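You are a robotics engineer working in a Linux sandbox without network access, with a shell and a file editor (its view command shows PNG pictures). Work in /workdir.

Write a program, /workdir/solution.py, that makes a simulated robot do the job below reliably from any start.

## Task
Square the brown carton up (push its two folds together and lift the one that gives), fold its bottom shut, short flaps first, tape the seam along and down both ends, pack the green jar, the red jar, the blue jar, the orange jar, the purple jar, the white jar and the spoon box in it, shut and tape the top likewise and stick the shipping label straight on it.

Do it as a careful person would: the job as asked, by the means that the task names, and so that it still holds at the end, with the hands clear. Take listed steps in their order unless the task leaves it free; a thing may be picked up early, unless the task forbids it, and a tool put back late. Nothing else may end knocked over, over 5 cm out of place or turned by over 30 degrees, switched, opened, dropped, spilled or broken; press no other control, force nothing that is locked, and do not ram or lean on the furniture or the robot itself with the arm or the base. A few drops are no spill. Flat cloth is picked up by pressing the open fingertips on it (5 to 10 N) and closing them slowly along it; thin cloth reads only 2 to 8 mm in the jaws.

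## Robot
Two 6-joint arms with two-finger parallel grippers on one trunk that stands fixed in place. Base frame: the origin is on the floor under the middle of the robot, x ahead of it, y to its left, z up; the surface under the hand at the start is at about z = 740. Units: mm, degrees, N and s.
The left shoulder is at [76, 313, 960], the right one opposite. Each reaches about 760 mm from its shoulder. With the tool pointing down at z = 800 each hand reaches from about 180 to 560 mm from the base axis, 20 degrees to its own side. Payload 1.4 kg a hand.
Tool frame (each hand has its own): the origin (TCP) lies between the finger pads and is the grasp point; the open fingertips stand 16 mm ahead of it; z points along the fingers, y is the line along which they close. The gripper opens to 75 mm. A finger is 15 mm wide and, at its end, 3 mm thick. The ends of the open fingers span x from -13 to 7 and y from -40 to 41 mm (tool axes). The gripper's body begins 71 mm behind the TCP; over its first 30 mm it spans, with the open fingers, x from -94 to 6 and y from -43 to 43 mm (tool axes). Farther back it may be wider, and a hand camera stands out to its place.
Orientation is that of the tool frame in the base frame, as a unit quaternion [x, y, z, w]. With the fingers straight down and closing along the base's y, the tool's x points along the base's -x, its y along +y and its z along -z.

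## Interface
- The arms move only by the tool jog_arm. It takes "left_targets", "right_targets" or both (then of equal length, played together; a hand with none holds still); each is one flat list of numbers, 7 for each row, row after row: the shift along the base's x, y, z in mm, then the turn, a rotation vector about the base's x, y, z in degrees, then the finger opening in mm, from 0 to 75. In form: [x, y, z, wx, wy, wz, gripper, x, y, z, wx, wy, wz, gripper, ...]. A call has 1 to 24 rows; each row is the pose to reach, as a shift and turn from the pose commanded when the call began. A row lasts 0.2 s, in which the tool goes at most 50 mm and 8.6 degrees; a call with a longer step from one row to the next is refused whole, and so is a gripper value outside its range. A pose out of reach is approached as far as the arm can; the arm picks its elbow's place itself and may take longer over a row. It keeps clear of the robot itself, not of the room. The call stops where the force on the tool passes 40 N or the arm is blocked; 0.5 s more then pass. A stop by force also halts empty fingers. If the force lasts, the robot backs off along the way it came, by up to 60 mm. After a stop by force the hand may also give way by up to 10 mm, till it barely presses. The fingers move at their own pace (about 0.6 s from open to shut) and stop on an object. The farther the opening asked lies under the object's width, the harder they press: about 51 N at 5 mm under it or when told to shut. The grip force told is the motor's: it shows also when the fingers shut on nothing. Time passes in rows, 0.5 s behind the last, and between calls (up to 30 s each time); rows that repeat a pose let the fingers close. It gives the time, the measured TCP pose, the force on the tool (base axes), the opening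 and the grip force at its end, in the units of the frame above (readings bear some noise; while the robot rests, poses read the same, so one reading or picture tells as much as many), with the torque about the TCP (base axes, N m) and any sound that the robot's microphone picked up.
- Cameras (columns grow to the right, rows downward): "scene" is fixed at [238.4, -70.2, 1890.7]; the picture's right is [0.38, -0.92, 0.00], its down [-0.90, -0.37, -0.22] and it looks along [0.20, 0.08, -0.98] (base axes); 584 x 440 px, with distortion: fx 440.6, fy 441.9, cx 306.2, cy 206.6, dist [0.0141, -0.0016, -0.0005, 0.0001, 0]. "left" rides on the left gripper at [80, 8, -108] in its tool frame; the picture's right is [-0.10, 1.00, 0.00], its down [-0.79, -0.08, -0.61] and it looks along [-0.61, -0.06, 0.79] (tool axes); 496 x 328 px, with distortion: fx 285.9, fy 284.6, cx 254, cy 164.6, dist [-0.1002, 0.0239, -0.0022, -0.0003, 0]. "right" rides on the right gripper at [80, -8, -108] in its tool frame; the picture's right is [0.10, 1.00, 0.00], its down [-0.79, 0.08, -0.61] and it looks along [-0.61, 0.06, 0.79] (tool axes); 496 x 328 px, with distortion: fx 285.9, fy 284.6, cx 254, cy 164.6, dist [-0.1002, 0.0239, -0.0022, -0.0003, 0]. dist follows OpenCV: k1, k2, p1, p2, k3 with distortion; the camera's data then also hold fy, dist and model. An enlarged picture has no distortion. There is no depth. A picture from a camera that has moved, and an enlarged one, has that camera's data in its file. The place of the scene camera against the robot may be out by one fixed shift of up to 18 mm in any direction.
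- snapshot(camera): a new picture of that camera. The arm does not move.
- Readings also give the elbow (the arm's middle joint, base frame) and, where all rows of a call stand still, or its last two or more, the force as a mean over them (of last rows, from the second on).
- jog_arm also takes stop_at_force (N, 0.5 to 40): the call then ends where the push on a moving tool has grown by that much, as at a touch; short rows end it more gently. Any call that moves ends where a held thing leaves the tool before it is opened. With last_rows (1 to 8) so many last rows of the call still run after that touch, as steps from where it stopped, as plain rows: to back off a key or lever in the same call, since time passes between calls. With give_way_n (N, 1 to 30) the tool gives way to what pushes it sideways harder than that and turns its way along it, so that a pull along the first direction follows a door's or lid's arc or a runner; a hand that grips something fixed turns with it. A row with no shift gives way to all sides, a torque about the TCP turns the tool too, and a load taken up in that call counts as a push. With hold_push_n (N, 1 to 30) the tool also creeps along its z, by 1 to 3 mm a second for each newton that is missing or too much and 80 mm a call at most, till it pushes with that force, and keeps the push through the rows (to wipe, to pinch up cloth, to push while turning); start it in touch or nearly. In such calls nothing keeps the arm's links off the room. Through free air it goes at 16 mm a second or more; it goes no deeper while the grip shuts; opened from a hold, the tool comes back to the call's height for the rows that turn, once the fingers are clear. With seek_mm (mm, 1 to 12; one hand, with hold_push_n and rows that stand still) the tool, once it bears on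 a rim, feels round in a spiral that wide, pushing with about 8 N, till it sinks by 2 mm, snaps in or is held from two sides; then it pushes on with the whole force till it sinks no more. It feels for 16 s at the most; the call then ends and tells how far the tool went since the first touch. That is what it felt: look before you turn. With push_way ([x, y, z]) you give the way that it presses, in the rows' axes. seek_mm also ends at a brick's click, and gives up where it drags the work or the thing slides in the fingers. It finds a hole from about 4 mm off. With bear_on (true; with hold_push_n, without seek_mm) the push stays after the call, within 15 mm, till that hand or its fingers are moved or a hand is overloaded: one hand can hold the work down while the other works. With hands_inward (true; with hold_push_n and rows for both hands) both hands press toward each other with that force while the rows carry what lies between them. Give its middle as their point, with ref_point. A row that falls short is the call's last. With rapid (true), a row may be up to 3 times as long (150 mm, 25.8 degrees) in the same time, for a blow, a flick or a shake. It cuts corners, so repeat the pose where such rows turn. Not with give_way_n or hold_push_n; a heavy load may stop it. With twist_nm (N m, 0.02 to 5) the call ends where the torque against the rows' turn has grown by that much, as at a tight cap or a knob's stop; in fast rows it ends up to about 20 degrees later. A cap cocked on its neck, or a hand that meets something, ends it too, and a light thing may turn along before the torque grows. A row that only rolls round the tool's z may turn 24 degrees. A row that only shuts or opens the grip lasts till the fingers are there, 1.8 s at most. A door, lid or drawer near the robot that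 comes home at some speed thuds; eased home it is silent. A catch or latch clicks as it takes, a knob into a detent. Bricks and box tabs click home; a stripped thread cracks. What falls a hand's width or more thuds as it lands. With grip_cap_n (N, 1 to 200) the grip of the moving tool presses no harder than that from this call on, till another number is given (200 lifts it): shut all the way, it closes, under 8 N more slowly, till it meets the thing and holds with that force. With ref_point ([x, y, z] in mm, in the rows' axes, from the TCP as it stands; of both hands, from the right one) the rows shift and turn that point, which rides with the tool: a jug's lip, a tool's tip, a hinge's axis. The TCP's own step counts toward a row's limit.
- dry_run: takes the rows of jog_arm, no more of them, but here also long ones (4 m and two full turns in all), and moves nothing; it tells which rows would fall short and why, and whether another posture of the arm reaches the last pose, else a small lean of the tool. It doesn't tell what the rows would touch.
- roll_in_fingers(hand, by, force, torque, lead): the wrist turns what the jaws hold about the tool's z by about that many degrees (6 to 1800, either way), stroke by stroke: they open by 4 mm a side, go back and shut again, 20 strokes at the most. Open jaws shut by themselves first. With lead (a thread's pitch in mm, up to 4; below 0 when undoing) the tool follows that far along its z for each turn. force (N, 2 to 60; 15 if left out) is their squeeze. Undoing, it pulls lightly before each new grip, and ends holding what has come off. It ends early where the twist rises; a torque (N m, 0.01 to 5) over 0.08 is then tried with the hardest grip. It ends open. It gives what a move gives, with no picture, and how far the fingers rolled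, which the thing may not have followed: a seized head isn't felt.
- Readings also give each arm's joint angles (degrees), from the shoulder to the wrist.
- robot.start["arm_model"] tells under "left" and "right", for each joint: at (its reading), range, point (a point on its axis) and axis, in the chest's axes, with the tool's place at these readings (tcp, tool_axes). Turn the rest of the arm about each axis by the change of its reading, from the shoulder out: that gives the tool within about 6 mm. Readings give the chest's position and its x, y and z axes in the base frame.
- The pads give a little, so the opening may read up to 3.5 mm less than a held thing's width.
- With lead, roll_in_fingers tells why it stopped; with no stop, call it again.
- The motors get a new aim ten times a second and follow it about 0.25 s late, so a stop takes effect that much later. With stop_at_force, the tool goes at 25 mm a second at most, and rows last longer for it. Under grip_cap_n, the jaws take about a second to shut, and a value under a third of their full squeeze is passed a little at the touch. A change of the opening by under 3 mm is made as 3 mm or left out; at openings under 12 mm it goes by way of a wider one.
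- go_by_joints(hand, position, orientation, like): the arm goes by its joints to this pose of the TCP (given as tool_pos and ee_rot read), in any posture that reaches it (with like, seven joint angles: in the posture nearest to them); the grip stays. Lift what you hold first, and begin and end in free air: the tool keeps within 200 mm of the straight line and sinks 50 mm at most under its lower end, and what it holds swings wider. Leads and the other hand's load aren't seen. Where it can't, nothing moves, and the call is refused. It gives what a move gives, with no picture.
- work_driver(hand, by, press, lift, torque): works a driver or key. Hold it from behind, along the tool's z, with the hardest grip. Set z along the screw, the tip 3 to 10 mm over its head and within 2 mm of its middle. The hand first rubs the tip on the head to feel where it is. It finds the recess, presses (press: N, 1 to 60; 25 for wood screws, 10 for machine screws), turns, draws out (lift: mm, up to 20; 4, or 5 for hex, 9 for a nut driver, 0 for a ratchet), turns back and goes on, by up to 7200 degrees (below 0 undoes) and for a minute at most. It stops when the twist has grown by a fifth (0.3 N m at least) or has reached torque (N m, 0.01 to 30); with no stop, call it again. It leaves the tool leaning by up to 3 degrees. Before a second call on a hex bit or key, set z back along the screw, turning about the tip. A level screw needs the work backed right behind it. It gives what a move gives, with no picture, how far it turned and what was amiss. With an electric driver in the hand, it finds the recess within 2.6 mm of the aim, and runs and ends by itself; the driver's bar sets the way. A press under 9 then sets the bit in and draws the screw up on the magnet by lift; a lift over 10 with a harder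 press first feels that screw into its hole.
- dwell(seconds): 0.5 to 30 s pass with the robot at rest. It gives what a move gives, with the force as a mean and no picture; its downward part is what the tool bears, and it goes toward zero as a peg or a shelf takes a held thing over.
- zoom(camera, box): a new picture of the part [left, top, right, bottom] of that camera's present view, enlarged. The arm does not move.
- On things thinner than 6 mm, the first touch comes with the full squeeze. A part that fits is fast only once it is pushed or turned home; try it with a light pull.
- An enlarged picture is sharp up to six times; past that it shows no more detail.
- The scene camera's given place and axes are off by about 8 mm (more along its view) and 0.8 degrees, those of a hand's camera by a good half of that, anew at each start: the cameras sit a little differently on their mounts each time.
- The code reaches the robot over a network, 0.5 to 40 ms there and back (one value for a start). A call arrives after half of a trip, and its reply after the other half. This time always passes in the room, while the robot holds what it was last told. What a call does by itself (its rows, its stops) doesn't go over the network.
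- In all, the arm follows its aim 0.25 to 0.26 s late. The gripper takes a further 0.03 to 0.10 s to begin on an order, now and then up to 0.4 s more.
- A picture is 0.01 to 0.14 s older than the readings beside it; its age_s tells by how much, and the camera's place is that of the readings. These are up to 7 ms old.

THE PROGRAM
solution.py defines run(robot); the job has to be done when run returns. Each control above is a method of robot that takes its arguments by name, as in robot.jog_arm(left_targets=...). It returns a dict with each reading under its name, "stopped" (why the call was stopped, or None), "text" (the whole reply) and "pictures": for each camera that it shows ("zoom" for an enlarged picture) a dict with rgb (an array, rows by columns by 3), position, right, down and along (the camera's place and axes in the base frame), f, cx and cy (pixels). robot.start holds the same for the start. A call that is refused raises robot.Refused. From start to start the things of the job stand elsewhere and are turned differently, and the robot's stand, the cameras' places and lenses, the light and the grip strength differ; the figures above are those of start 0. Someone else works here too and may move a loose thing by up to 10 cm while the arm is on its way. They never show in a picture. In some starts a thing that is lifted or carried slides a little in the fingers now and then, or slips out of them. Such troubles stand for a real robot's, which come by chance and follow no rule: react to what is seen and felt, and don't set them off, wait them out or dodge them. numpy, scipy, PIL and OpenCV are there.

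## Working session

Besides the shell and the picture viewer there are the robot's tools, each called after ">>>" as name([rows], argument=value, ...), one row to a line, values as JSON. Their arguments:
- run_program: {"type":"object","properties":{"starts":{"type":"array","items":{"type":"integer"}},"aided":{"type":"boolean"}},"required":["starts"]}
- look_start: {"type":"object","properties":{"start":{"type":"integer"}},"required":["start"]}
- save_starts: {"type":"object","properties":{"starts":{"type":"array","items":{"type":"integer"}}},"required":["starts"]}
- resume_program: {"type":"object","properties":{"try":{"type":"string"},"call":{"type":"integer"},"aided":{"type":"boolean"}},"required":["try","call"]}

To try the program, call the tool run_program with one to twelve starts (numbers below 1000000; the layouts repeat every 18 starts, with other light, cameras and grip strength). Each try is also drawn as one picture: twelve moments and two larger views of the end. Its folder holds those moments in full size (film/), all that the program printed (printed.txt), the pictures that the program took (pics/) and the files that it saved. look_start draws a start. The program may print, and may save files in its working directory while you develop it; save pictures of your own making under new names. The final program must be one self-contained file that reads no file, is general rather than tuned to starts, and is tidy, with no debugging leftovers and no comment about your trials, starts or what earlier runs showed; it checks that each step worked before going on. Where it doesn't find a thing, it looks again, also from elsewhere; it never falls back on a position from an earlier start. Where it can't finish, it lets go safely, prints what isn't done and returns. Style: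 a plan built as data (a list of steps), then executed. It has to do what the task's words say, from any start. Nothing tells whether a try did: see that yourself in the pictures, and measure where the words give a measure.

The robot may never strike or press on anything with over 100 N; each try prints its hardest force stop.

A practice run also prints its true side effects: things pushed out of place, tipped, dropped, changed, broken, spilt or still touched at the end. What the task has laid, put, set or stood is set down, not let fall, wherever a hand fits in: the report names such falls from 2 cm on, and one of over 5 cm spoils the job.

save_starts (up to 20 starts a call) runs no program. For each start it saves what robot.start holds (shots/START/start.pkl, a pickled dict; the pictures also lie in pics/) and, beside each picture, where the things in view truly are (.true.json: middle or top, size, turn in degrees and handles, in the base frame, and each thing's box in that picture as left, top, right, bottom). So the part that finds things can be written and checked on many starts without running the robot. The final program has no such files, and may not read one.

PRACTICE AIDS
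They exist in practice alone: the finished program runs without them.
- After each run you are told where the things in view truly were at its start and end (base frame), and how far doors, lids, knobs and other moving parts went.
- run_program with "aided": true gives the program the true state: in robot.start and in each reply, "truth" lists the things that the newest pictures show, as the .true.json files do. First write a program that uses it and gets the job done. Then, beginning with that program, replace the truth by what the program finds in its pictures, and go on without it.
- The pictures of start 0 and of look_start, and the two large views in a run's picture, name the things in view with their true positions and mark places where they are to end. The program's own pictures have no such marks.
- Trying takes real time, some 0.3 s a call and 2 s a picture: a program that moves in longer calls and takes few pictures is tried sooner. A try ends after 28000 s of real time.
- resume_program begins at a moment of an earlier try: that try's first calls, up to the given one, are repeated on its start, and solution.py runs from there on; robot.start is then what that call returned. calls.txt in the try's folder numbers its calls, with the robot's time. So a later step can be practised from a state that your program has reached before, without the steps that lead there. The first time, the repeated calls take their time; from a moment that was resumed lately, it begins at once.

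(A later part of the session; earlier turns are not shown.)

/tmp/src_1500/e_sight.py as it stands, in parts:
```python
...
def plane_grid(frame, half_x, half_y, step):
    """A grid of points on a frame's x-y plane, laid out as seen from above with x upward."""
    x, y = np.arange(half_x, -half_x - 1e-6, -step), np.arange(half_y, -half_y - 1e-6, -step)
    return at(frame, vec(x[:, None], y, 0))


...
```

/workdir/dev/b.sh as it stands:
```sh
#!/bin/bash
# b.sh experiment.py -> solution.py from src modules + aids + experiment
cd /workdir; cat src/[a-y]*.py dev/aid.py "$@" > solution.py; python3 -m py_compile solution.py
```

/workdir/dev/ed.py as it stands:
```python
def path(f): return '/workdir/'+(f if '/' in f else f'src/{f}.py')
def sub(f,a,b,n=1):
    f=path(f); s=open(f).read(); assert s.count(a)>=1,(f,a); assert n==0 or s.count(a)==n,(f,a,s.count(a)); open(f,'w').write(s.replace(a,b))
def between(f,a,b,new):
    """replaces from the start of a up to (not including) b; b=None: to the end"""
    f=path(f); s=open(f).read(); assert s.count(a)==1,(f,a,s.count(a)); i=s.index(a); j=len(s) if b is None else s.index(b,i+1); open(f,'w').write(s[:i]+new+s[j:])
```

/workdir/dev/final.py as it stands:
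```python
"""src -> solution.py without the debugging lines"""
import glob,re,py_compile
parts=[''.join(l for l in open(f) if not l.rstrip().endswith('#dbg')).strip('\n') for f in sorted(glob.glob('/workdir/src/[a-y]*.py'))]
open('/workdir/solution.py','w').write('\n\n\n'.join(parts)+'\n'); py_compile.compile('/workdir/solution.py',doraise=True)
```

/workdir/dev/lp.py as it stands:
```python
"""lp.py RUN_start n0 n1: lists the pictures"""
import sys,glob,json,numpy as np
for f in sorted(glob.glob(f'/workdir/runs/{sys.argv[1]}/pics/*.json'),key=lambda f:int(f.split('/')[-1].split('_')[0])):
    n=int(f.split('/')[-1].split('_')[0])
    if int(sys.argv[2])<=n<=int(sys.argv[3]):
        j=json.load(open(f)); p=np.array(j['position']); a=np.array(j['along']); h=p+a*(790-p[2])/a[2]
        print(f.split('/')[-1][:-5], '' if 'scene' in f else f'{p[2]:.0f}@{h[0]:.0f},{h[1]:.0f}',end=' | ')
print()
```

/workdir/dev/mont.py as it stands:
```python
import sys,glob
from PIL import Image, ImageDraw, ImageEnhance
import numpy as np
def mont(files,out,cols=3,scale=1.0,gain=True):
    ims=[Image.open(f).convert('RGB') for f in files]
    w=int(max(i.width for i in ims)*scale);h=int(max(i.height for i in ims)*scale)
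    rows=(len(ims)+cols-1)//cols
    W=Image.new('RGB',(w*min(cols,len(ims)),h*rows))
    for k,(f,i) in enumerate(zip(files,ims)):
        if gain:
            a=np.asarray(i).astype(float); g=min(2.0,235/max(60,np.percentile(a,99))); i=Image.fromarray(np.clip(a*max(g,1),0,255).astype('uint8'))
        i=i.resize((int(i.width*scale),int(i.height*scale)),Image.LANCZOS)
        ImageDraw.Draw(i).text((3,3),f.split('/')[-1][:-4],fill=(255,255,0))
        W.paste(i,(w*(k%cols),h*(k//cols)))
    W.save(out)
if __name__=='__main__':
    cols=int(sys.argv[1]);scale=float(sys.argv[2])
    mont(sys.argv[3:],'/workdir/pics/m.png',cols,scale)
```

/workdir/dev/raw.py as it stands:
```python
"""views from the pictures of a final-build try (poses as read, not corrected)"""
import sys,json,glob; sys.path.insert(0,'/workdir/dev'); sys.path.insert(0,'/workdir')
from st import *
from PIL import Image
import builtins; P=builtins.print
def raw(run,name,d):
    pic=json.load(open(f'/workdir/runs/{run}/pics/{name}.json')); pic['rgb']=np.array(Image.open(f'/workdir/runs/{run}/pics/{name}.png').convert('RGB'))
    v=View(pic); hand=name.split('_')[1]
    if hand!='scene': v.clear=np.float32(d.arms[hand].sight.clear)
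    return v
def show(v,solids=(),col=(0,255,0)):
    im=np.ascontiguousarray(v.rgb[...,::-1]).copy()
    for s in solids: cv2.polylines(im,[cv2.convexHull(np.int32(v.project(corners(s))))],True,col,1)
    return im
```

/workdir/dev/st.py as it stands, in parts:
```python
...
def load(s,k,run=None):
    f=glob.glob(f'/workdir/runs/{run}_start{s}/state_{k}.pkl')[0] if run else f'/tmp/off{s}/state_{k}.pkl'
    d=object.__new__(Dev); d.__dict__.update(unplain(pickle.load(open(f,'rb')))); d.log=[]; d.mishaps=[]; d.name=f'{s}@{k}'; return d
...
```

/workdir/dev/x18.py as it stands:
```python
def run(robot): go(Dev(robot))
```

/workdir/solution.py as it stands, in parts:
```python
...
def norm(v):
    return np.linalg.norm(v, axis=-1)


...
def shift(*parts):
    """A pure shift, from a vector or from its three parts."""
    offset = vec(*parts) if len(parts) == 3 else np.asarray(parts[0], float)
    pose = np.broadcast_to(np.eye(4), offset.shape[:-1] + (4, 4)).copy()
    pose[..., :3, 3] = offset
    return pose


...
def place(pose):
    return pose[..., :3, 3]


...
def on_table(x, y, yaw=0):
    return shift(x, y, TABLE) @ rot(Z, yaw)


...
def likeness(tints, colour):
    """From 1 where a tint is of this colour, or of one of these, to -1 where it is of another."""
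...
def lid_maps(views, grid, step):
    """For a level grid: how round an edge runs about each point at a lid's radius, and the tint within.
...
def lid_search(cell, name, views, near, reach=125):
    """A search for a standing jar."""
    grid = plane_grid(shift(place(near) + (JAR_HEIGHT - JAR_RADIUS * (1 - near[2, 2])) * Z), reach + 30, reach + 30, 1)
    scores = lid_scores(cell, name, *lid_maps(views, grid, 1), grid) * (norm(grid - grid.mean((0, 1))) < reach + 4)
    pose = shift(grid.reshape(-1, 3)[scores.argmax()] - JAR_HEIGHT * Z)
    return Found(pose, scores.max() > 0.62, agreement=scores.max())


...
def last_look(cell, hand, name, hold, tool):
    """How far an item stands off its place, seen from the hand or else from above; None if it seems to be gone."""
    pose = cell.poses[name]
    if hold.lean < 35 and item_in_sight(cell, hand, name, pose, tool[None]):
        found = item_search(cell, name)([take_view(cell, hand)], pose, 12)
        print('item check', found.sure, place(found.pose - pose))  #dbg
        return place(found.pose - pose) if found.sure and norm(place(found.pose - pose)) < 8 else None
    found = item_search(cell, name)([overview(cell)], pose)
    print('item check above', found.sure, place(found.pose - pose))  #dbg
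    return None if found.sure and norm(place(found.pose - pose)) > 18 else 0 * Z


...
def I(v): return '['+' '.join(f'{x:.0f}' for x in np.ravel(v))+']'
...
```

View /workdir/pics/m.png

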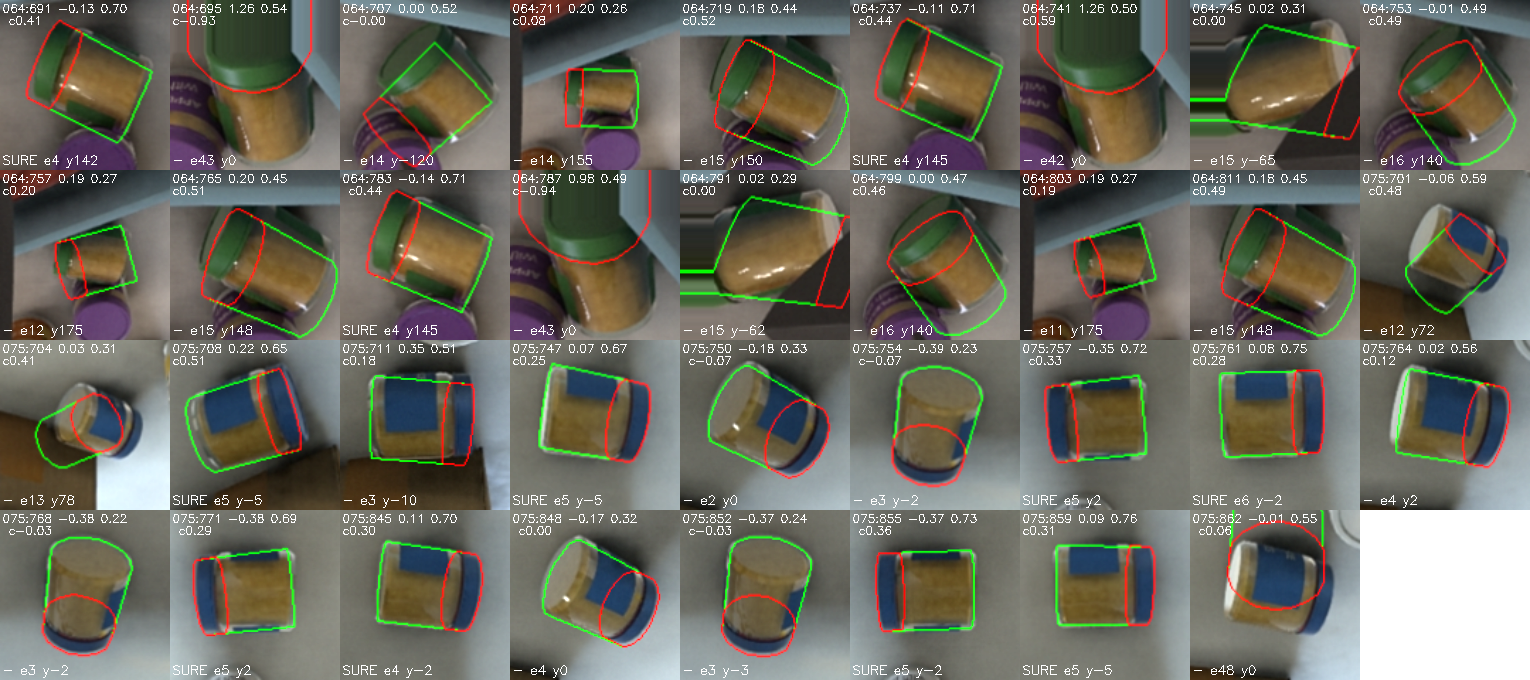

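```bash
cd /workdir; cat > /tmp/e.py <<'E'
import sys; sys.path.insert(0,'/workdir/dev')
from ed import *
sub('o_pack',"if hold.lean < 35 and item_in_sight","if abs(hold.lean) < 35 and item_in_sight")
E
python3 /tmp/e.py; python3 dev/final.py; python3 dev/lint.py | grep -v "unused local"; diff dev/final_075.py solution.py | head -150; awk 'length>125' solution.py | wc -l
```

```text
undefined scored in top
3153 lines; long: 7 cell attrs: []
438c438
<         self.scene_error, self.views, self.doubted, self.mishaps = np.eye(4), [], {}, []
---
>         self.scene_error, self.views, self.doubted, self.mishaps, self.misses = np.eye(4), [], {}, [], []
1161c1161
<     def __init__(self, views, colour, shape, masks, firmness=0):
---
>     def __init__(self, views, colour, shape, masks, firmness=0, least=-1):
1163,1164c1163,1164
<         self.likeness = [likeness(view.tints(), colour) * view.clear * (1 - grown(view.covered(map(corners, masks)), 3))
<                          for view in views]
---
>         self.likeness = [likeness(view.tints(), colour).clip(least) * view.clear
>                          * (1 - grown(view.covered(map(corners, masks)), 3)) for view in views]
1199a1200,1205
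>     def share(self, numbers):
>         """The mean likeness within the outline."""
>         solids, hiding = self.shape(*numbers)
>         area = sum((view.covered(map(corners, solids)) > view.covered(map(corners, hiding))).sum() for view in self.views)
>         return self.sums(numbers[None])[0] / (area + 1)
> 
1256c1262
<         return super().sums(numbers) + 2 * self.part.sums(numbers)
---
>         return super().sums(numbers) + 1.5 * self.part.sums(numbers)
1341,1342c1347,1348
< def fallen_search(cell, name, views, near, reach=125):
<     """A search for a jar that has slipped out of a hand, and may lie on its side."""
---
> def side_search(cell, name, view, near, reach):
>     """A search for a jar that lies on its side; it must look more like that than like one that stands."""
1347,1348c1353,1372
<     def above(low, *numbers):
<         return [drum(jar(*numbers) @ shift(0, 0, low), JAR_RADIUS - 1, JAR_HEIGHT - low)], []
---
>     def whole(*numbers):
>         return [drum(jar(*numbers), JAR_RADIUS - 1, JAR_HEIGHT)], []
> 
>     def cap(*numbers):
>         pose, neck = jar(*numbers), JAR_HEIGHT - LID_HEIGHT
>         return ([drum(pose @ shift(0, 0, neck), JAR_RADIUS - 1, LID_HEIGHT)],
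>                 [drum(pose, JAR_RADIUS - 1, neck)] if numbers[3].any() else [])
> 
>     colour, masks = name.split()[0], in_front(cell, name)
>     middle = Outline([view], colour, whole, masks, least=0).fit(around(reach, 22, more=1), [12, 12, 0, 0], 1)
>     marked = Marked(Outline([view], colour, cap, masks), [view], ('sauce', colour), whole, masks)
>     upright, *lying = (marked.fit(middle + around(30, 10, [yaw], 1) + (0, 0, 0, tilt), [4, 4, tilt / 9, 0], 3)
>                        for yaw, tilt in [(0, 0), *itertools.product(range(0, 360, 45), [90])])
>     lying = lying[marked.sums(np.array(lying)).argmax()]
>     if_upright, if_lying = marked.share(upright), marked.share(lying)
>     if if_lying < 1.1 * if_upright:
>         return Found(jar(*upright), False, agreement=min(if_upright, 0.5))
>     in_sight = view.sample(view.clear, corners(*whole(*lying)[0])[None]).mean() > 0.9
>     return Found(jar(*lying), in_sight and if_lying > 0.62 and marked.part.share(lying) > 0.1, agreement=min(if_lying, 0.8))
> 
1350c1374,1376
<     standing, colour, masks = lid_search(cell, name, views, near, reach), name.split()[0], in_front(cell, name)
---
> def fallen_search(cell, name, views, near, reach=125):
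>     """A search for a jar that has slipped out of a hand, and may lie on its side."""
>     standing = lid_search(cell, name, views, near, reach)
1353,1363c1379,1380
<     whole = Outline(views, ('sauce', colour), partial(above, 0), masks)
<     marked = Marked(Outline(views, colour, partial(above, JAR_HEIGHT - LID_HEIGHT), masks),
<                     views, ('sauce', colour), partial(above, 0), masks)
<     middle = whole.fit(around(reach, 22, more=1), [12, 12, 0, 0], 2)
<     upright, lying = (marked.fit(middle + around(8, 8, yaws, 1) + (0, 0, 0, tilt), [6, 6, tilt / 9, 0], 4)
<                       for tilt, yaws in ((0, [0]), (90, range(0, 360, 30))))
<     area = 1 + sum(view.covered(map(corners, above(0, *lying)[0])).sum() for view in views)
<     if_upright, if_lying = marked.sums(np.array([upright, lying])) / area
<     if if_lying > 1.1 * if_upright and if_lying > standing.agreement:
<         return Found(jar(*lying), if_lying > 0.52, agreement=if_lying)
<     return standing if standing.agreement > if_upright else Found(jar(*upright), False, agreement=if_upright)
---
>     return max([standing, *(side_search(cell, name, view, near, reach) for view in views)],
>                key=lambda found: found.sure + found.agreement)
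1720a1738
>         cell.misses.append(cell.poses[load.name])
2557c2575
<     if hold.lean < 35 and item_in_sight(cell, hand, name, pose, tool[None]):
---
>     if abs(hold.lean) < 35 and item_in_sight(cell, hand, name, pose, tool[None]):
2565,2566c2583,2588
<     """Picks an item up. A doubt about its place is not raised again once a closer look has cleared it."""
<     pose, way = cell.poses[name], option.way
---
>     """Picks an item up, reaching deeper where the fingers have shut without touching it.
> 
>     A doubt about its place is not raised again once a closer look has cleared it.
>     """
>     pose = cell.poses[name]
>     way = shift(0, 0, -4 * min(2, sum(norm(place(pose - missed)) < 7 for missed in cell.misses))) @ option.way
7
```

```bash
cd /workdir; cp solution.py dev/final_076.py
```

```text
(no output)
```

>>> run_program(starts=[142,139])

```text
start 142: the program ran to its end; ended at 3850 s after 2075 calls; force stops 0; side effects: none; picture: runs/076_start142/film.png
truly, at the start (base frame, mm): brown carton middle [501.0, 17.0, 742.0], turned -93.0 degrees; green jar middle [388.0, 210.0, 768.0], turned 134.0 degrees; brown carton inside top [461.0, 19.0, 818.0], turned -93.0 degrees; red jar middle [516.0, 181.0, 768.0], turned -175.0 degrees; blue jar middle [724.0, 23.0, 768.0], turned 27.0 degrees; orange jar middle [689.0, 119.0, 768.0], turned -80.0 degrees; purple jar middle [772.0, 159.0, 768.0], turned 164.0 degrees; white jar middle [506.0, 267.0, 768.0], turned 1.0 degrees; spoon box middle [660.0, 228.0, 756.0], turned 128.0 degrees; shipping label middle [543.0, -477.0, 815.0], turned -85.0 degrees; brown carton back bottom flap middle [410.0, -129.0, 751.0], turned to 0.0 degrees (shut 90.0, open 0.0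); brown carton right bottom flap middle [413.0, -164.0, 744.0], turned to -0.0 degrees (shut 90.0, open 0.0); brown carton back wall middle [494.0, -133.0, 751.0], turned to 178.0 degrees (shut 90.0, open 0.0); brown carton front bottom flap middle [417.0, 21.0, 742.0], turned to 0.0 degrees (shut 90.0, open 0.0); brown carton right wall middle [492.0, -168.0, 744.0], turned to 2.0 degrees (shut 90.0, open 0.0); brown carton left bottom flap middle [423.0, 56.0, 748.0], turned to 0.0 degrees (shut 90.0, open 0.0)
truly, at the end (base frame, mm): brown carton middle [520.0, 81.0, 787.0], turned -90.0 degrees; green jar middle [419.0, 166.0, 775.0], turned 135.0 degrees; blue jar middle [414.0, 119.0, 775.0], turned -67.0 degrees; purple jar middle [414.0, 71.0, 771.0], turned 103.0 degrees; white jar middle [495.0, 330.0, 763.0], turned 10.0 degrees; spoon box middle [660.0, 228.0, 756.0], turned 128.0 degrees; shipping label middle [543.0, -477.0, 815.0], turned -85.0 degrees; brown carton left top flap middle [442.0, 220.0, 855.0], turned to -47.0 degrees (shut 90.0, open 0.0); red tape gun middle [439.0, -371.0, 769.0], turned 48.0 degrees; brown carton left wall middle [442.0, 192.0, 787.0], turned to 89.2 degrees (shut 90.0, open 0.0); brown carton back top flap middle [365.0, 79.0, 871.0], turned to -1.1 degrees (shut 90.0, open 0.0); brown carton right top flap middle [444.0, -60.0, 856.0], turned to -46.1 degrees (shut 90.0, open 0.0); brown carton front top flap middle [521.0, 81.0, 871.0], turned to -1.4 degrees (shut 90.0, open 0.0); brown carton back wall middle [366.0, 79.0, 787.0], turned to 90.8 degrees (shut 90.0, open 0.0); label feeder middle [569.0, -475.0, 777.0], turned -85.0 degrees; red baby shorts middle [584.0, 470.0, 768.0], its own corners (two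 of the hem, then the upper outer ends) [[566.0, 415.0, 745.0], [530.0, 486.0, 745.0], [588.0, 509.0, 745.0], [620.0, 514.0, 746.0]], the middle of its top edge [575.0, 547.0, 773.0], 33% lying open
truly, parts that move: brown carton back bottom flap turns from 90 (shut) to 0 (open) degrees: 0 at the start, 0 to 90.4 on the way, 90 at the end; brown carton right bottom flap turns from 90 (shut) to 0 (open) degrees: -0 at the start, -0 to 161.3 on the way, 89.8 at the end; brown carton back wall turns from 90 (shut) to 0 (open) degrees: 178 at the start, 45 to 178 on the way, 90.8 at the end; brown carton front bottom flap turns from 90 (shut) to 0 (open) degrees: 0 at the start, 0 to 90.4 on the way, 90.1 at the end; brown carton right wall turns from 90 (shut) to 0 (open) degrees: 2 at the start, 2 to 135 on the way, 89.2 at the end; brown carton left bottom flap turns from 90 (shut) to 0 (open) degrees: 0 at the start, 0 to 162.6 on the way, 89.8 at the end; brown carton left wall turns from 90 (shut) to 0 (open) degrees: 2 at the start, 2 to 135 on the way, 89.2 at the end; brown carton back top flap turns from 90 (shut) to 0 (open) degrees: 0 at the start, -1.1 to 1.5 on the way, -1.1 at the end
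tape the bottom: the tape did not stick
pack the white jar: the white jar is no longer where it was
pack the white jar: stopped in row 9 (left hand): the held thing left the tool; the commanded pose is now the measured one
pack the white jar: the white jar is not to be seen
pack the white jar: the white jar is not to be seen
pack the white jar: the white jar is not to be seen
pack the white jar: the white jar is not to be seen
pack the white jar: the white jar is not to be seen
pack the white jar: the white jar is not to be seen
Not done: pack the white jar; pack the spoon box; raise the short top flaps; fold the top shut; tape the top; stick the label on; put the tape gun back

start 139: the program ran to its end; ended at 4213 s after 1869 calls; force stops 0; side effects: none; picture: runs/076_start139/film.png
truly, at the start (base frame, mm): brown carton middle [357.0, 172.0, 742.0], turned -88.0 degrees; green jar middle [201.0, 251.0, 768.0], turned 60.0 degrees; brown carton inside top [317.0, 171.0, 818.0], turned -88.0 degrees; red jar middle [261.0, 429.0, 768.0], turned -62.0 degrees; blue jar middle [375.0, 325.0, 768.0], turned 179.0 degrees; orange jar middle [367.0, 439.0, 768.0], turned 46.0 degrees; purple jar middle [505.0, 313.0, 768.0], turned -39.0 degrees; white jar middle [453.0, 397.0, 768.0], turned 16.0 degrees; spoon box middle [625.0, 370.0, 756.0], turned 102.0 degrees; shipping label middle [414.0, -335.0, 815.0], turned -92.0 degrees; brown carton back bottom flap middle [277.0, 20.0, 751.0], turned to 0.0 degrees (shut 90.0, open 0.0); brown carton back wall middle [361.0, 22.0, 751.0], turned to 178.0 degrees (shut 90.0, open 0.0); brown carton back top flap middle [445.0, 24.0, 751.0], turned to 0.0 degrees (shut 90.0, open 0.0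); brown carton front bottom flap middle [273.0, 170.0, 742.0], turned to 0.0 degrees (shut 90.0, open 0.0); brown carton left bottom flap middle [276.0, 205.0, 748.0], turned to 0.0 degrees (shut 90.0, open 0.0); red tape gun middle [389.0, -167.0, 769.0], turned -2.0 degrees
truly, at the end (base frame, mm): brown carton middle [550.0, 28.0, 787.0], turned -83.0 degrees; shipping label middle [440.0, 9.0, 835.0], turned 7.0 degrees; label feeder middle [440.0, -336.0, 777.0], turned -92.0 degrees; red tape gun middle [389.0, -169.0, 769.0], turned -3.0 degrees; bearing bush middle [408.0, -510.0, 749.0], turned -90.0 degrees; brown carton left wall middle [461.0, 127.0, 787.0], turned to 87.4 degrees (shut 90.0, open 0.0); brown carton left top flap middle [467.0, 89.0, 829.0], turned to 89.7 degrees (shut 90.0, open 0.0); thrust washer middle [473.0, -510.0, 743.0], turned -90.0 degrees; thumb nut middle [403.0, -580.0, 747.0], turned -90.0 degrees; brown carton right top flap middle [481.0, -58.0, 829.0], turned to 89.8 degrees (shut 90.0, open 0.0); brown carton right wall middle [487.0, -95.0, 787.0], turned to 87.4 degrees (shut 90.0, open 0.0); thumb nut middle [468.0, -580.0, 747.0], turned -90.0 degrees; red baby shorts middle [434.0, 620.0, 768.0], its own corners (two of the hem, then the upper outer ends) [[416.0, 565.0, 745.0], [380.0, 636.0, 745.0], [438.0, 659.0, 745.0], [470.0, 664.0, 746.0]], the middle of its top edge [425.0, 697.0, 773.0], 33% lying open; laundry basket middle [438.0, 625.0, 772.0], turned -90.0 degrees; brown carton back top flap middle [436.0, 8.0, 833.0], turned to 90.0 degrees (shut 90.0, open 0.0); brown carton front top flap middle [512.0, 23.0, 833.0], turned to 90.1 degrees (shut 90.0, open 0.0)
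truly, parts that move: brown carton back bottom flap turns from 90 (shut) to 0 (open) degrees: 0 at the start, 0 to 90.3 on the way, 90 at the end; brown carton back wall turns from 90 (shut) to 0 (open) degrees: 178 at the start, 45 to 178 on the way, 92.6 at the end; brown carton back top flap turns from 90 (shut) to 0 (open) degrees: 0 at the start, -1.5 to 90.3 on the way, 90 at the end; brown carton front bottom flap turns from 90 (shut) to 0 (open) degrees: 0 at the start, 0 to 90.4 on the way, 90 at the end; brown carton left bottom flap turns from 90 (shut) to 0 (open) degrees: 0 at the start, 0 to 160.8 on the way, 89.7 at the end; brown carton left wall turns from 90 (shut) to 0 (open) degrees: 2 at the start, 2 to 135 on the way, 87.4 at the end; brown carton left top flap turns from 90 (shut) to 0 (open) degrees: 0 at the start, -94.7 to 98.5 on the way, 89.7 at the end; brown carton front top flap turns from 90 (shut) to 0 (open) degrees: 0 at the start, -1.4 to 90.3 on the way, 90.1 at the end
tape the bottom: there is no room for the hands
pack the white jar: the hand missed the white jar
pack the white jar: the hand missed the white jar
pack the white jar: the white jar is not to be seen
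pack the white jar: the hand missed the white jar
pack the white jar: the hand missed the white jar
tape the top: there is no room for the hands
The carton is packed, taped and labelled.
```

```bash
cd /workdir; python3 dev/lp.py 076_start142 820 1100; python3 dev/lp.py 076_start139 820 1500
```

```text
821_left 1020@527,216 | 825_left 960@643,269 | 830_scene  | 833_left 1213@357,-56 | 837_right 1178@484,317 | 841_left 1019@530,219 | 845_left 940@579,227 | 849_left 1019@529,218 | 853_left 1019@529,218 | 865_scene  | 868_left 1213@355,-58 | 872_right 1179@486,317 | 876_left 1020@530,219 | 879_left 979@481,216 | 883_left 980@585,411 | 886_left 898@708,406 | 890_left 1020@572,230 | 893_left 940@643,236 | 897_left 955@727,422 | 900_left 1012@694,388 | 904_left 974@649,229 | 907_left 976@584,220 | 911_left 1007@541,347 | 914_left 946@579,347 | 919_left 1006@562,169 | 922_left 899@654,115 | 926_left 980@614,323 | 929_left 1009@552,343 | 933_left 1006@534,158 | 936_left 897@569,100 | 940_left 980@627,301 | 943_left 1009@571,320 | 947_left 1175@660,27 | 950_left 1106@578,177 | 953_left 1176@539,-119 | 956_left 1134@661,-189 | 959_left 1090@504,-205 | 962_left 1176@391,-238 | 965_left 1130@747,101 | 969_left 1095@712,-308 | 973_left 1021@549,210 | 976_left 940@617,217 | 981_left 944@649,374 | 984_left 1025@562,366 | 988_left 978@600,214 | 991_left 980@536,190 | 995_left 979@591,411 | 998_left 1023@549,406 | 1002_left 978@624,240 | 1005_left 943@589,201 | 1009_left 1023@548,399 | 1012_left 942@598,422 | 1016_left 1005@691,275 | 1019_left 935@737,261 | 1023_left 987@744,409 | 1026_left 911@777,468 | 1030_left 976@697,235 | 1033_left 934@709,239 | 1037_left 974@594,219 | 1040_left 941@598,195 | 1045_left 1023@549,208 | 1048_left 940@616,217 | 1052_left 942@647,376 | 1055_left 944@591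,395 | 1059_left 1020@537,204 | 1062_left 940@609,210 | 1066_left 940@642,369 | 1069_left 1026@559,361 | 1073_left 976@592,209 | 1076_left 979@532,180 | 1080_left 1010@537,402 | 1083_left 948@559,420 | 1087_left 972@594,220 | 1090_left 978@565,201 | 1094_left 1022@551,399 | 1097_left 942@571,423 | 
820_scene  | 826_scene  | 829_left 1092@679,-77 | 833_right 1200@547,80 | 837_left 1025@521,377 | 840_scene  | 845_scene  | 851_scene  | 854_left 1092@688,-81 | 858_right 1199@548,82 | 862_left 1015@489,356 | 866_left 979@509,453 | 870_left 1016@494,363 | 874_left 1022@578,342 | 878_left 1036@497,204 | 882_left 1043@495,177 | 886_left 1015@369,372 | 890_left 940@517,664 | 894_left 1016@488,356 | 898_left 978@508,451 | 902_left 1172@583,222 | 905_left 1203@525,321 | 908_left 1177@643,227 | 912_left 1205@315,162 | 915_left 1202@281,-111 | 919_left 1191@492,-31 | 922_left 1195@591,-35 | 925_left 1195@529,-145 | 930_left 1008@612,-102 | 935_left 959@720,2 | 939_left 979@611,-120 | 943_left 993@698,-13 | 946_scene  | 955_scene  | 958_left 1092@682,-81 | 962_right 1199@542,77 | 967_left 1009@615,-103 | 972_left 997@689,0 | 976_left 993@680,-14 | 980_scene  | 989_scene  | 992_left 1092@678,-78 | 996_right 1202@547,80 | 1001_left 1006@614,-94 | 1006_left 960@720,2 | 1010_left 1005@627,-146 | 1014_left 997@681,10 | 1018_left 1008@615,-106 | 1022_left 958@719,1 | 1026_left 980@612,-123 | 1030_left 956@741,-9 | 1035_left 900@649,-258 | 1039_left 1006@613,-104 | 1043_left 1029@1065,14 | 1047_left 986@604,-223 | 1051_left 950@979,-234 | 1055_left 1114@463,-120 | 1059_left 1172@584,223 | 1062_left 1202@524,323 | 1065_left 1178@642,225 | 1068_left 1178@472,-210 | 1071_left 1207@104,22 | 1075_left 1192@492,-32 | 1078_left 1194@589,-34 | 1081_left 1215@318,341 | 1087_left 1064@300,-100 | 1092_left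 1050@432,-11 | 1096_left 979@462,-43 | 1100_left 1066@387,-11 | 1105_left 1025@277,-120 | 1111_left 1065@303,-83 | 1116_left 997@337,-136 | 1121_left 1024@271,-219 | 1126_left 1039@289,-211 | 1130_left 987@279,-283 | 1137_scene  | 1140_left 1091@680,-78 | 1144_right 1200@545,80 | 1148_scene  | 1155_scene  | 1158_left 1215@425,5 | 1162_right 1263@399,264 | 1166_left 1019@332,-139 | 1171_left 1012@307,-91 | 1176_left 1026@307,-59 | 1180_left 1071@260,-129 | 1184_left 1174@226,-178 | 1188_left 1029@269,-128 | 1192_left 1173@224,-180 | 1196_left 1029@268,-130 | 1200_left 1072@537,-26 | 1204_left 986@442,-234 | 1209_left 1171@557,269 | 1212_left 1205@456,259 | 1215_left 1178@643,224 | 1218_left 1180@506,-180 | 1221_left 1203@249,-84 | 1225_left 1120@453,-97 | 1228_left 1194@624,-3 | 1231_left 1218@391,78 | 1235_left 1088@603,-121 | 1239_left 1043@741,-261 | 1243_left 1070@695,105 | 1247_left 1088@567,-51 | 1251_left 1069@704,97 | 1255_left 1090@600,-121 | 1259_left 1068@715,5 | 1262_scene  | 1270_scene  | 1273_left 1214@423,2 | 1277_right 1262@398,266 | 1281_left 1091@602,-123 | 1285_left 1045@741,-260 | 1289_left 1091@605,-95 | 1293_left 1069@699,93 | 1297_left 1089@598,-123 | 1301_left 1065@710,5 | 1305_left 1090@602,-124 | 1309_left 1044@740,-263 | 1313_left 1091@604,-95 | 1317_left 1070@700,94 | 1321_left 1091@599,-123 | 1325_left 1068@715,7 | 1328_scene  | 1336_scene  | 1339_left 1215@424,4 | 1343_right 1262@397,265 | 1347_left 1090@603,-123 | 1351_left 1045@739,-264 | 1355_left 1090@605,-96 | 1359_left 1068@697,92 | 1363_left 1090@596,-122 | 1367_left 1068@713,5 | 1371_scene  | 1378_scene  | 1381_left 1213@302,44 | 1385_right 1188@365,523 | 1389_left 1008@616,-102 | 1393_left 959@722,4 | 1397_left 1007@606,-98 | 1401_left 960@719,2 | 1405_left 1008@606,-100 | 1409_left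 980@764,-24 | 1413_left 1095@844,-268 | 1417_left 1061@792,104 | 1421_left 1007@607,-104 | 1425_left 1026@683,-131 | 1429_left 1174@533,402 | 1432_left 1205@549,227 | 1435_left 1178@714,384 | 1438_left 1204@477,83 | 1441_left 1178@472,-206 | 1444_left 1207@103,-7 | 1448_left 1194@455,-92 | 1451_left 1195@592,-33 | 1456_left 1024@471,463 | 1460_left 959@601,397 | 1465_scene  | 1471_scene  | 1474_left 1213@306,44 | 1478_right 1186@369,526 | 1482_left 1006@619,315 | 1486_left 967@637,441 | 1498_left 1004@446,411 | 
```

```bash
cd /workdir; d=runs/076_start139/pics; e=runs/076_start142/pics; python3 dev/mont.py 4 0.8 $d/837_left.png $d/862_left.png $d/866_left.png $d/894_left.png $d/898_left.png $d/930_left.png $d/935_left.png $d/1456_left.png $e/853_left.png $e/876_left.png $e/883_left.png $e/911_left.png $e/914_left.png $e/929_left.png $e/984_left.png $e/998_left.png
```

```text
(no output)
```

View /workdir/pics/m.png

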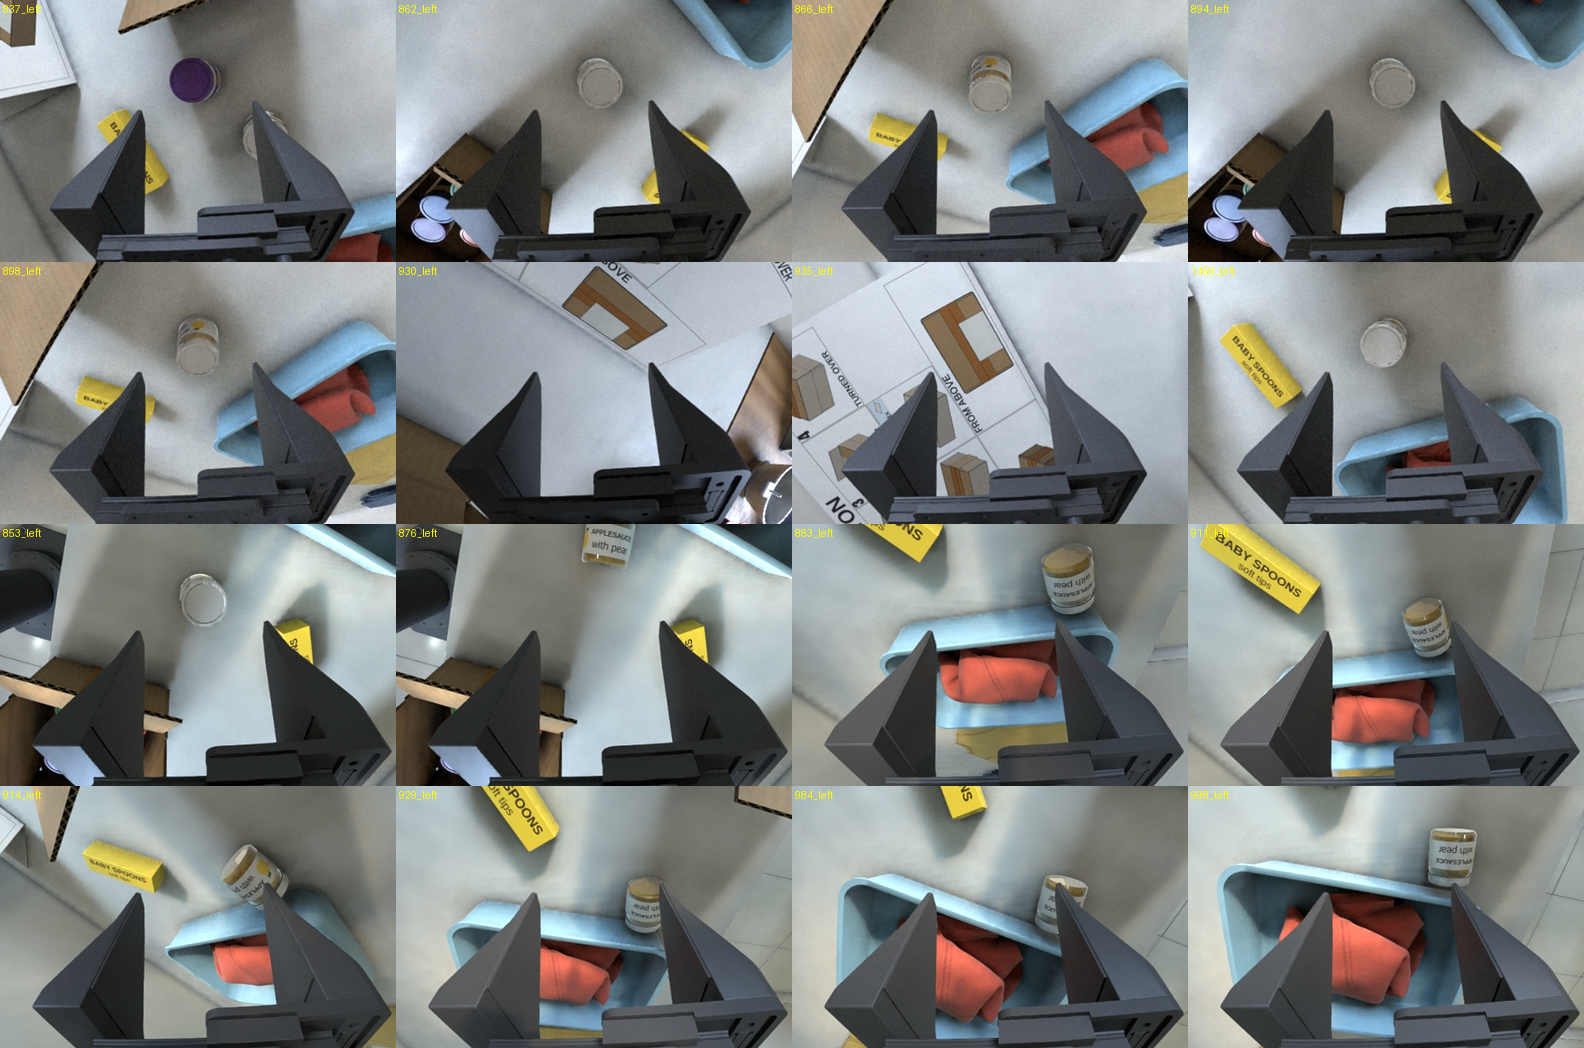

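```bash
cd /workdir; grep -n "lost" src/*.py; dev/b.sh dev/x18.py; cat > /tmp/t13.py <<'E'
import sys,glob,pickle; sys.path.insert(0,'/workdir/dev')
from raw import *
d=load('106',9,'070'); S.print=lambda *a,**k:None
for n in list(d.things):
    if n not in('table','robot'): del d.things[n]
d.table=np.array([[150,-600],[900,700]])
for run,ns,c in (('076_start139',(862,866,870,894,898,1456,1460),(453,397)),('075_start139',(827,831,835),(453,397)),('076_start139',(930,935,939,943,967,972,976,1001,1006,1010,1014),(660,-50))):
    for n in ns:
        f=lid_search(d,'white jar',[raw(run,f'{n}_left',d)],on_table(*c))
        P(run,n,f.sure,round(float(f.agreement),2),I(place(f.pose)))
E
timeout 100 python3 /tmp/t13.py; cp dev/final_075.py solution.py; ls -l --time-style=full-iso runs/076_start139/pics/{862,1456}_left.png runs/076_start139/printed.txt runs/076_start142/printed.txt runs/075_start1{26,29,30,31,34,35,36,39,40,41,42,43}/{printed.txt,solution.py} | awk '{print $7,$9}' | cut -c1-8,19-
```

```text
src/c_motion.py:104:        self.poses, self.packed, self.handled, self.lost, self.taped, self.sounds = {}, {}, set(), set(), set(), ''
src/g_find.py:207:    return name in cell.lost or name in cell.poses and lies(cell.poses[name])
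src/l_handle.py:21:    cell.lost.discard(load.name)
src/l_handle.py:44:    """Sets the load down where it was taken, or, if it has been lost, notes where to look for it."""
src/l_handle.py:50:        taken, lost = (pose @ inv(load.grasp) for pose in (load.way[-1], arm.pose))
src/l_handle.py:51:        cell.set_thing(load.name, moved(taken, *place(lost - taken)[:2], wrap(heading(lost) - heading(taken))))
src/l_handle.py:52:        cell.lost.add(load.name)
076_start139 862 False 0.18 [526 292 740]
076_start139 866 False 0.55 [467 403 740]
076_start139 870 False 0.2 [555 370 740]
076_start139 894 False 0.17 [367 301 740]
076_start139 898 False 0.5 [467 403 740]
076_start139 1456 True 0.94 [464 408 740]
076_start139 1460 True 0.81 [464 395 740]
075_start139 827 False 0.19 [558 349 740]
075_start139 831 True 0.83 [460 394 740]
075_start139 835 True 0.93 [463 395 740]
076_start139 930 False 0.45 [678 -60 740]
076_start139 935 False 0.43 [666 -4 740]
076_start139 939 False 0.29 [680 -60 740]
076_start139 943 False 0.57 [692 -70 740]
076_start139 967 False 0.42 [678 -62 740]
076_start139 972 False 0.54 [690 -70 740]
076_start139 976 False 0.55 [690 -60 740]
076_start139 1001 False 0.44 [679 -61 740]
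076_start139 1006 False 0.41 [666 -4 740]
076_start139 1010 False 0.47 [674 -59 740]
076_start139 1014 False 0.56 [693 -68 740]
22:13:22 runs/075_start126/printed.txt
21:21:17 runs/075_start126/solution.py
22:22:26 runs/075_start129/printed.txt
21:22:27 runs/075_start129/solution.py
22:11:39 runs/075_start130/printed.txt
21:21:45 runs/075_start130/solution.py
22:15:31 runs/075_start131/printed.txt
21:21:49 runs/075_start131/solution.py
22:10:34 runs/075_start134/printed.txt
21:21:44 runs/075_start134/solution.py
22:12:55 runs/075_start135/printed.txt
21:21:50 runs/075_start135/solution.py
22:26:14 runs/075_start136/printed.txt
21:21:13 runs/075_start136/solution.py
22:29:54 runs/075_start139/printed.txt
21:22:23 runs/075_start139/solution.py
22:20:23 runs/075_start140/printed.txt
21:21:17 runs/075_start140/solution.py
22:17:02 runs/075_start141/printed.txt
21:22:33 runs/075_start141/solution.py
22:30:54 runs/075_start142/printed.txt
21:22:32 runs/075_start142/solution.py
22:20:03 runs/075_start143/printed.txt
21:21:18 runs/075_start143/solution.py
00:00:00 runs/076_start139/pics/1456_left.png
00:00:00 runs/076_start139/pics/862_left.png
23:58:59 runs/076_start139/printed.txt
23:48:13 runs/076_start142/printed.txt
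```

```bash
cd /workdir; dev/b.sh dev/x18.py; grep -n "def tints" -A16 src/e_sight.py; grep -n "'board'" src/*.py; grep -n "lid_scores" src/*.py; grep -n "def gap" -A14 src/*.py; grep -n "def solids" -A5 src/*.py; cat > /tmp/t14.py <<'E'
import sys,glob,pickle; sys.path.insert(0,'/workdir/dev')
from raw import *
d=load('106',9,'070'); S.print=lambda *a,**k:None
for run,ns,c in (('076_start139',(862,866,870,894,898,1456,1460),(463,400)),('075_start139',(827,831,835),(463,397)),('076_start139',(930,943,972,976),(686,-64)),('076_start142',(821,841,845,849,853),(506,267))):
    for n in ns:
        grid=plane_grid(shift(*c,796),60,60,1); r,t=lid_maps([raw(run,f'{n}_left',d)],grid,1)
        r=r*(norm(grid-grid.mean((0,1)))<25); k=r.argmax()
        P(run,n,round(float(r.ravel()[k]),2),t.reshape(-1,3)[k].round(3),likeness(t,'white').ravel()[k].round(2),I(grid.reshape(-1,3)[k]))
E
timeout 100 python3 /tmp/t14.py; cp dev/final_075.py solution.py
```

```text
70:    def tints(self):
71-        """Each pixel's tint: the logarithms of red to green, green to blue and brightness, less the table's."""
72-        red, green, blue = np.log(cv2.GaussianBlur(np.float32(self.rgb), (0, 0), 0.7) + 4).transpose(2, 0, 1)
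73-        tints = np.dstack([red - green, green - blue, (red + green + blue) / 12])
74-        clear = self.clear[::4, ::4]
75-        pixels, table = tints[::4, ::4][clear == clear.max()], np.zeros(3)
76-        for reach in (0.14, 0.1, 0.1):
77-            apart = norm(pixels[:, :2] - table[:2])
78-            grey = pixels[apart <= max(reach, apart.min())]
79-            table = np.median(grey[grey[:, 2] >= np.percentile(grey[:, 2], 85) - 0.12], 0)
80-        return np.float32(tints - table)
81-
82-    def edges(self):
83-        """Each pixel's edge, as a vector at twice the angle of its gradient and of length 1 if plain, and `clear`."""
84-        down, right = np.gradient(self.tints() * np.float32([1, 1, 4]), axis=(0, 1))
85-        edges = ((right + 1j * down) ** 2).sum(-1)
86-        edges = cv2.GaussianBlur(np.float32(np.dstack([edges.real, edges.imag, np.abs(edges)])), (0, 0), 1.2)
src/g_find.py:176:    return cell.solids('table', 'board', 'clutter', 'unknown', name)
src/h_survey.py:54:    cell.things['board'] = [board_solid(on_table(520, 0), 50)]
src/h_survey.py:63:    cell.things['board'] = [board_solid(foot, 55)]
src/h_survey.py:76:    cell.things['board'] = [board_solid(fit_board(foot, points[sightings.plane == 1]))]
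src/h_survey.py:93:    cell.things['board'] = [board_solid(cell.board)]
src/h_survey.py:115:        bare = 1 - grown(view.covered(map(corners, cell.solids('table', 'unknown', 'board'))), 3)
src/g_find.py:192:def lid_scores(cell, name, rounds, tints, grid):
src/g_find.py:213:    scores = lid_scores(cell, name, *lid_maps(views, grid, 1), grid) * (norm(grid - grid.mean((0, 1))) < reach + 4)
src/h_survey.py:134:        scores = lid_scores(cell, name, rounds, tints, grid)
src/a_geometry.py:162:def gap(balls, solids):
src/a_geometry.py-163-    """The least room between balls (..., n, 4: centre and radius) and the solids."""
src/a_geometry.py-164-    columns = np.swapaxes(balls, -1, -2).astype('float32', order='C')
src/a_geometry.py-165-    radii = columns[..., 3, :].copy()
src/a_geometry.py-166-    columns[..., 3, :] = 1
src/a_geometry.py-167-    least = np.full(radii.shape, 999, 'float32')
src/a_geometry.py-168-    for pose, half, rounding in solids:
src/a_geometry.py-169-        local = np.abs(np.float32(inv(pose)[..., :3, :]) @ columns) - np.float32(half - rounding * (X + Y))[:, None]
src/a_geometry.py-170-        x, y, z = np.moveaxis(local, -2, 0)
src/a_geometry.py-171-        least = np.minimum(least, corner_distance(corner_distance(x, y) - rounding, z))
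src/a_geometry.py-172-    return np.float64((least - radii).min(-1))
src/a_geometry.py-173-
src/a_geometry.py-174-
src/a_geometry.py-175-def corner_distance(x, y):
src/a_geometry.py-176-    """The signed distance from the quadrant where x and y are both negative."""
--
src/a_geometry.py:180:def gap_between(a, b):
src/a_geometry.py-181-    """The least room between two sets of balls."""
src/a_geometry.py-182-    if a.size > 50000 and b.ndim == 2:
src/a_geometry.py-183-        return np.concatenate([gap_between(half, b) for half in np.array_split(a, 2)])
src/a_geometry.py-184-    squares = a[..., :3] @ np.swapaxes(-2 * b[..., :3], -1, -2)
src/a_geometry.py-185-    squares += (a[..., :3] ** 2).sum(-1)[..., None] + 0.01
src/a_geometry.py-186-    squares += (b[..., :3] ** 2).sum(-1)[..., None, :]
src/a_geometry.py-187-    return ((np.sqrt(squares) - b[..., None, :, 3]).min(-1) - a[..., 3]).min(-1)
src/a_geometry.py-188-
src/a_geometry.py-189-
src/a_geometry.py-190-def portions(numbers, size):
src/a_geometry.py-191-    """Splits a long job into parts, to spare memory."""
src/a_geometry.py-192-    return np.array_split(numbers, 1 + len(numbers) // size)
src/a_geometry.py-193-
src/a_geometry.py-194-
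src/c_motion.py:148:    def solids(self, *without):
src/c_motion.py-149-        return [solid for name, parts in self.things.items() if name not in without for solid in parts]
src/c_motion.py-150-
src/c_motion.py-151-    def move(self, speed=30, hold=0, stop_at_force=None, grip_cap_n=None, **ways):
src/c_motion.py-152-        """Takes each named hand through its aims, in step with the other, at `speed` mm a row.
src/c_motion.py-153-
076_start139 862 0.74 [ 0.1  0.1 -0.1] -0.02 [452 394 796]
076_start139 866 0.52 [ 0.1  0.1 -0. ] 0.81 [467 403 796]
076_start139 870 0.7 [ 0.1  0.1 -0.1] 0.0 [453 395 796]
076_start139 894 0.7 [ 0.1  0.1 -0.1] 0.0 [452 394 796]
076_start139 898 0.51 [ 0.1  0.1 -0.1] 0.74 [467 403 796]
076_start139 1456 0.73 [ 0.  0. -0.] 1.0 [464 408 796]
076_start139 1460 0.62 [ 0.  0. -0.] 1.0 [464 395 796]
075_start139 827 0.78 [ 0.1  0.1 -0.1] 0.0 [452 394 796]
075_start139 831 0.65 [ 0.   0.1 -0. ] 0.98 [461 394 796]
075_start139 835 0.71 [0. 0. 0.] 1.0 [463 395 796]
076_start139 930 0.35 [ 0.  0. -0.] 0.98 [678 -60 796]
076_start139 943 0.44 [ 0.  0. -0.] 1.0 [692 -70 796]
076_start139 972 0.42 [ 0.  0. -0.] 1.0 [690 -70 796]
076_start139 976 0.43 [ 0.  0. -0.] 1.0 [690 -60 796]
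076_start142 821 0.74 [ 0.  0. -0.] 0.79 [504 273 796]
076_start142 841 0.7 [ 0.   0.  -0.1] 0.72 [504 272 796]
076_start142 845 0.41 [ 0.   0.  -0.1] 0.7 [508 271 796]
076_start142 849 0.71 [ 0.   0.  -0.1] 0.68 [503 273 796]
076_start142 853 0.73 [ 0.   0.  -0.1] 0.65 [503 273 796]
```

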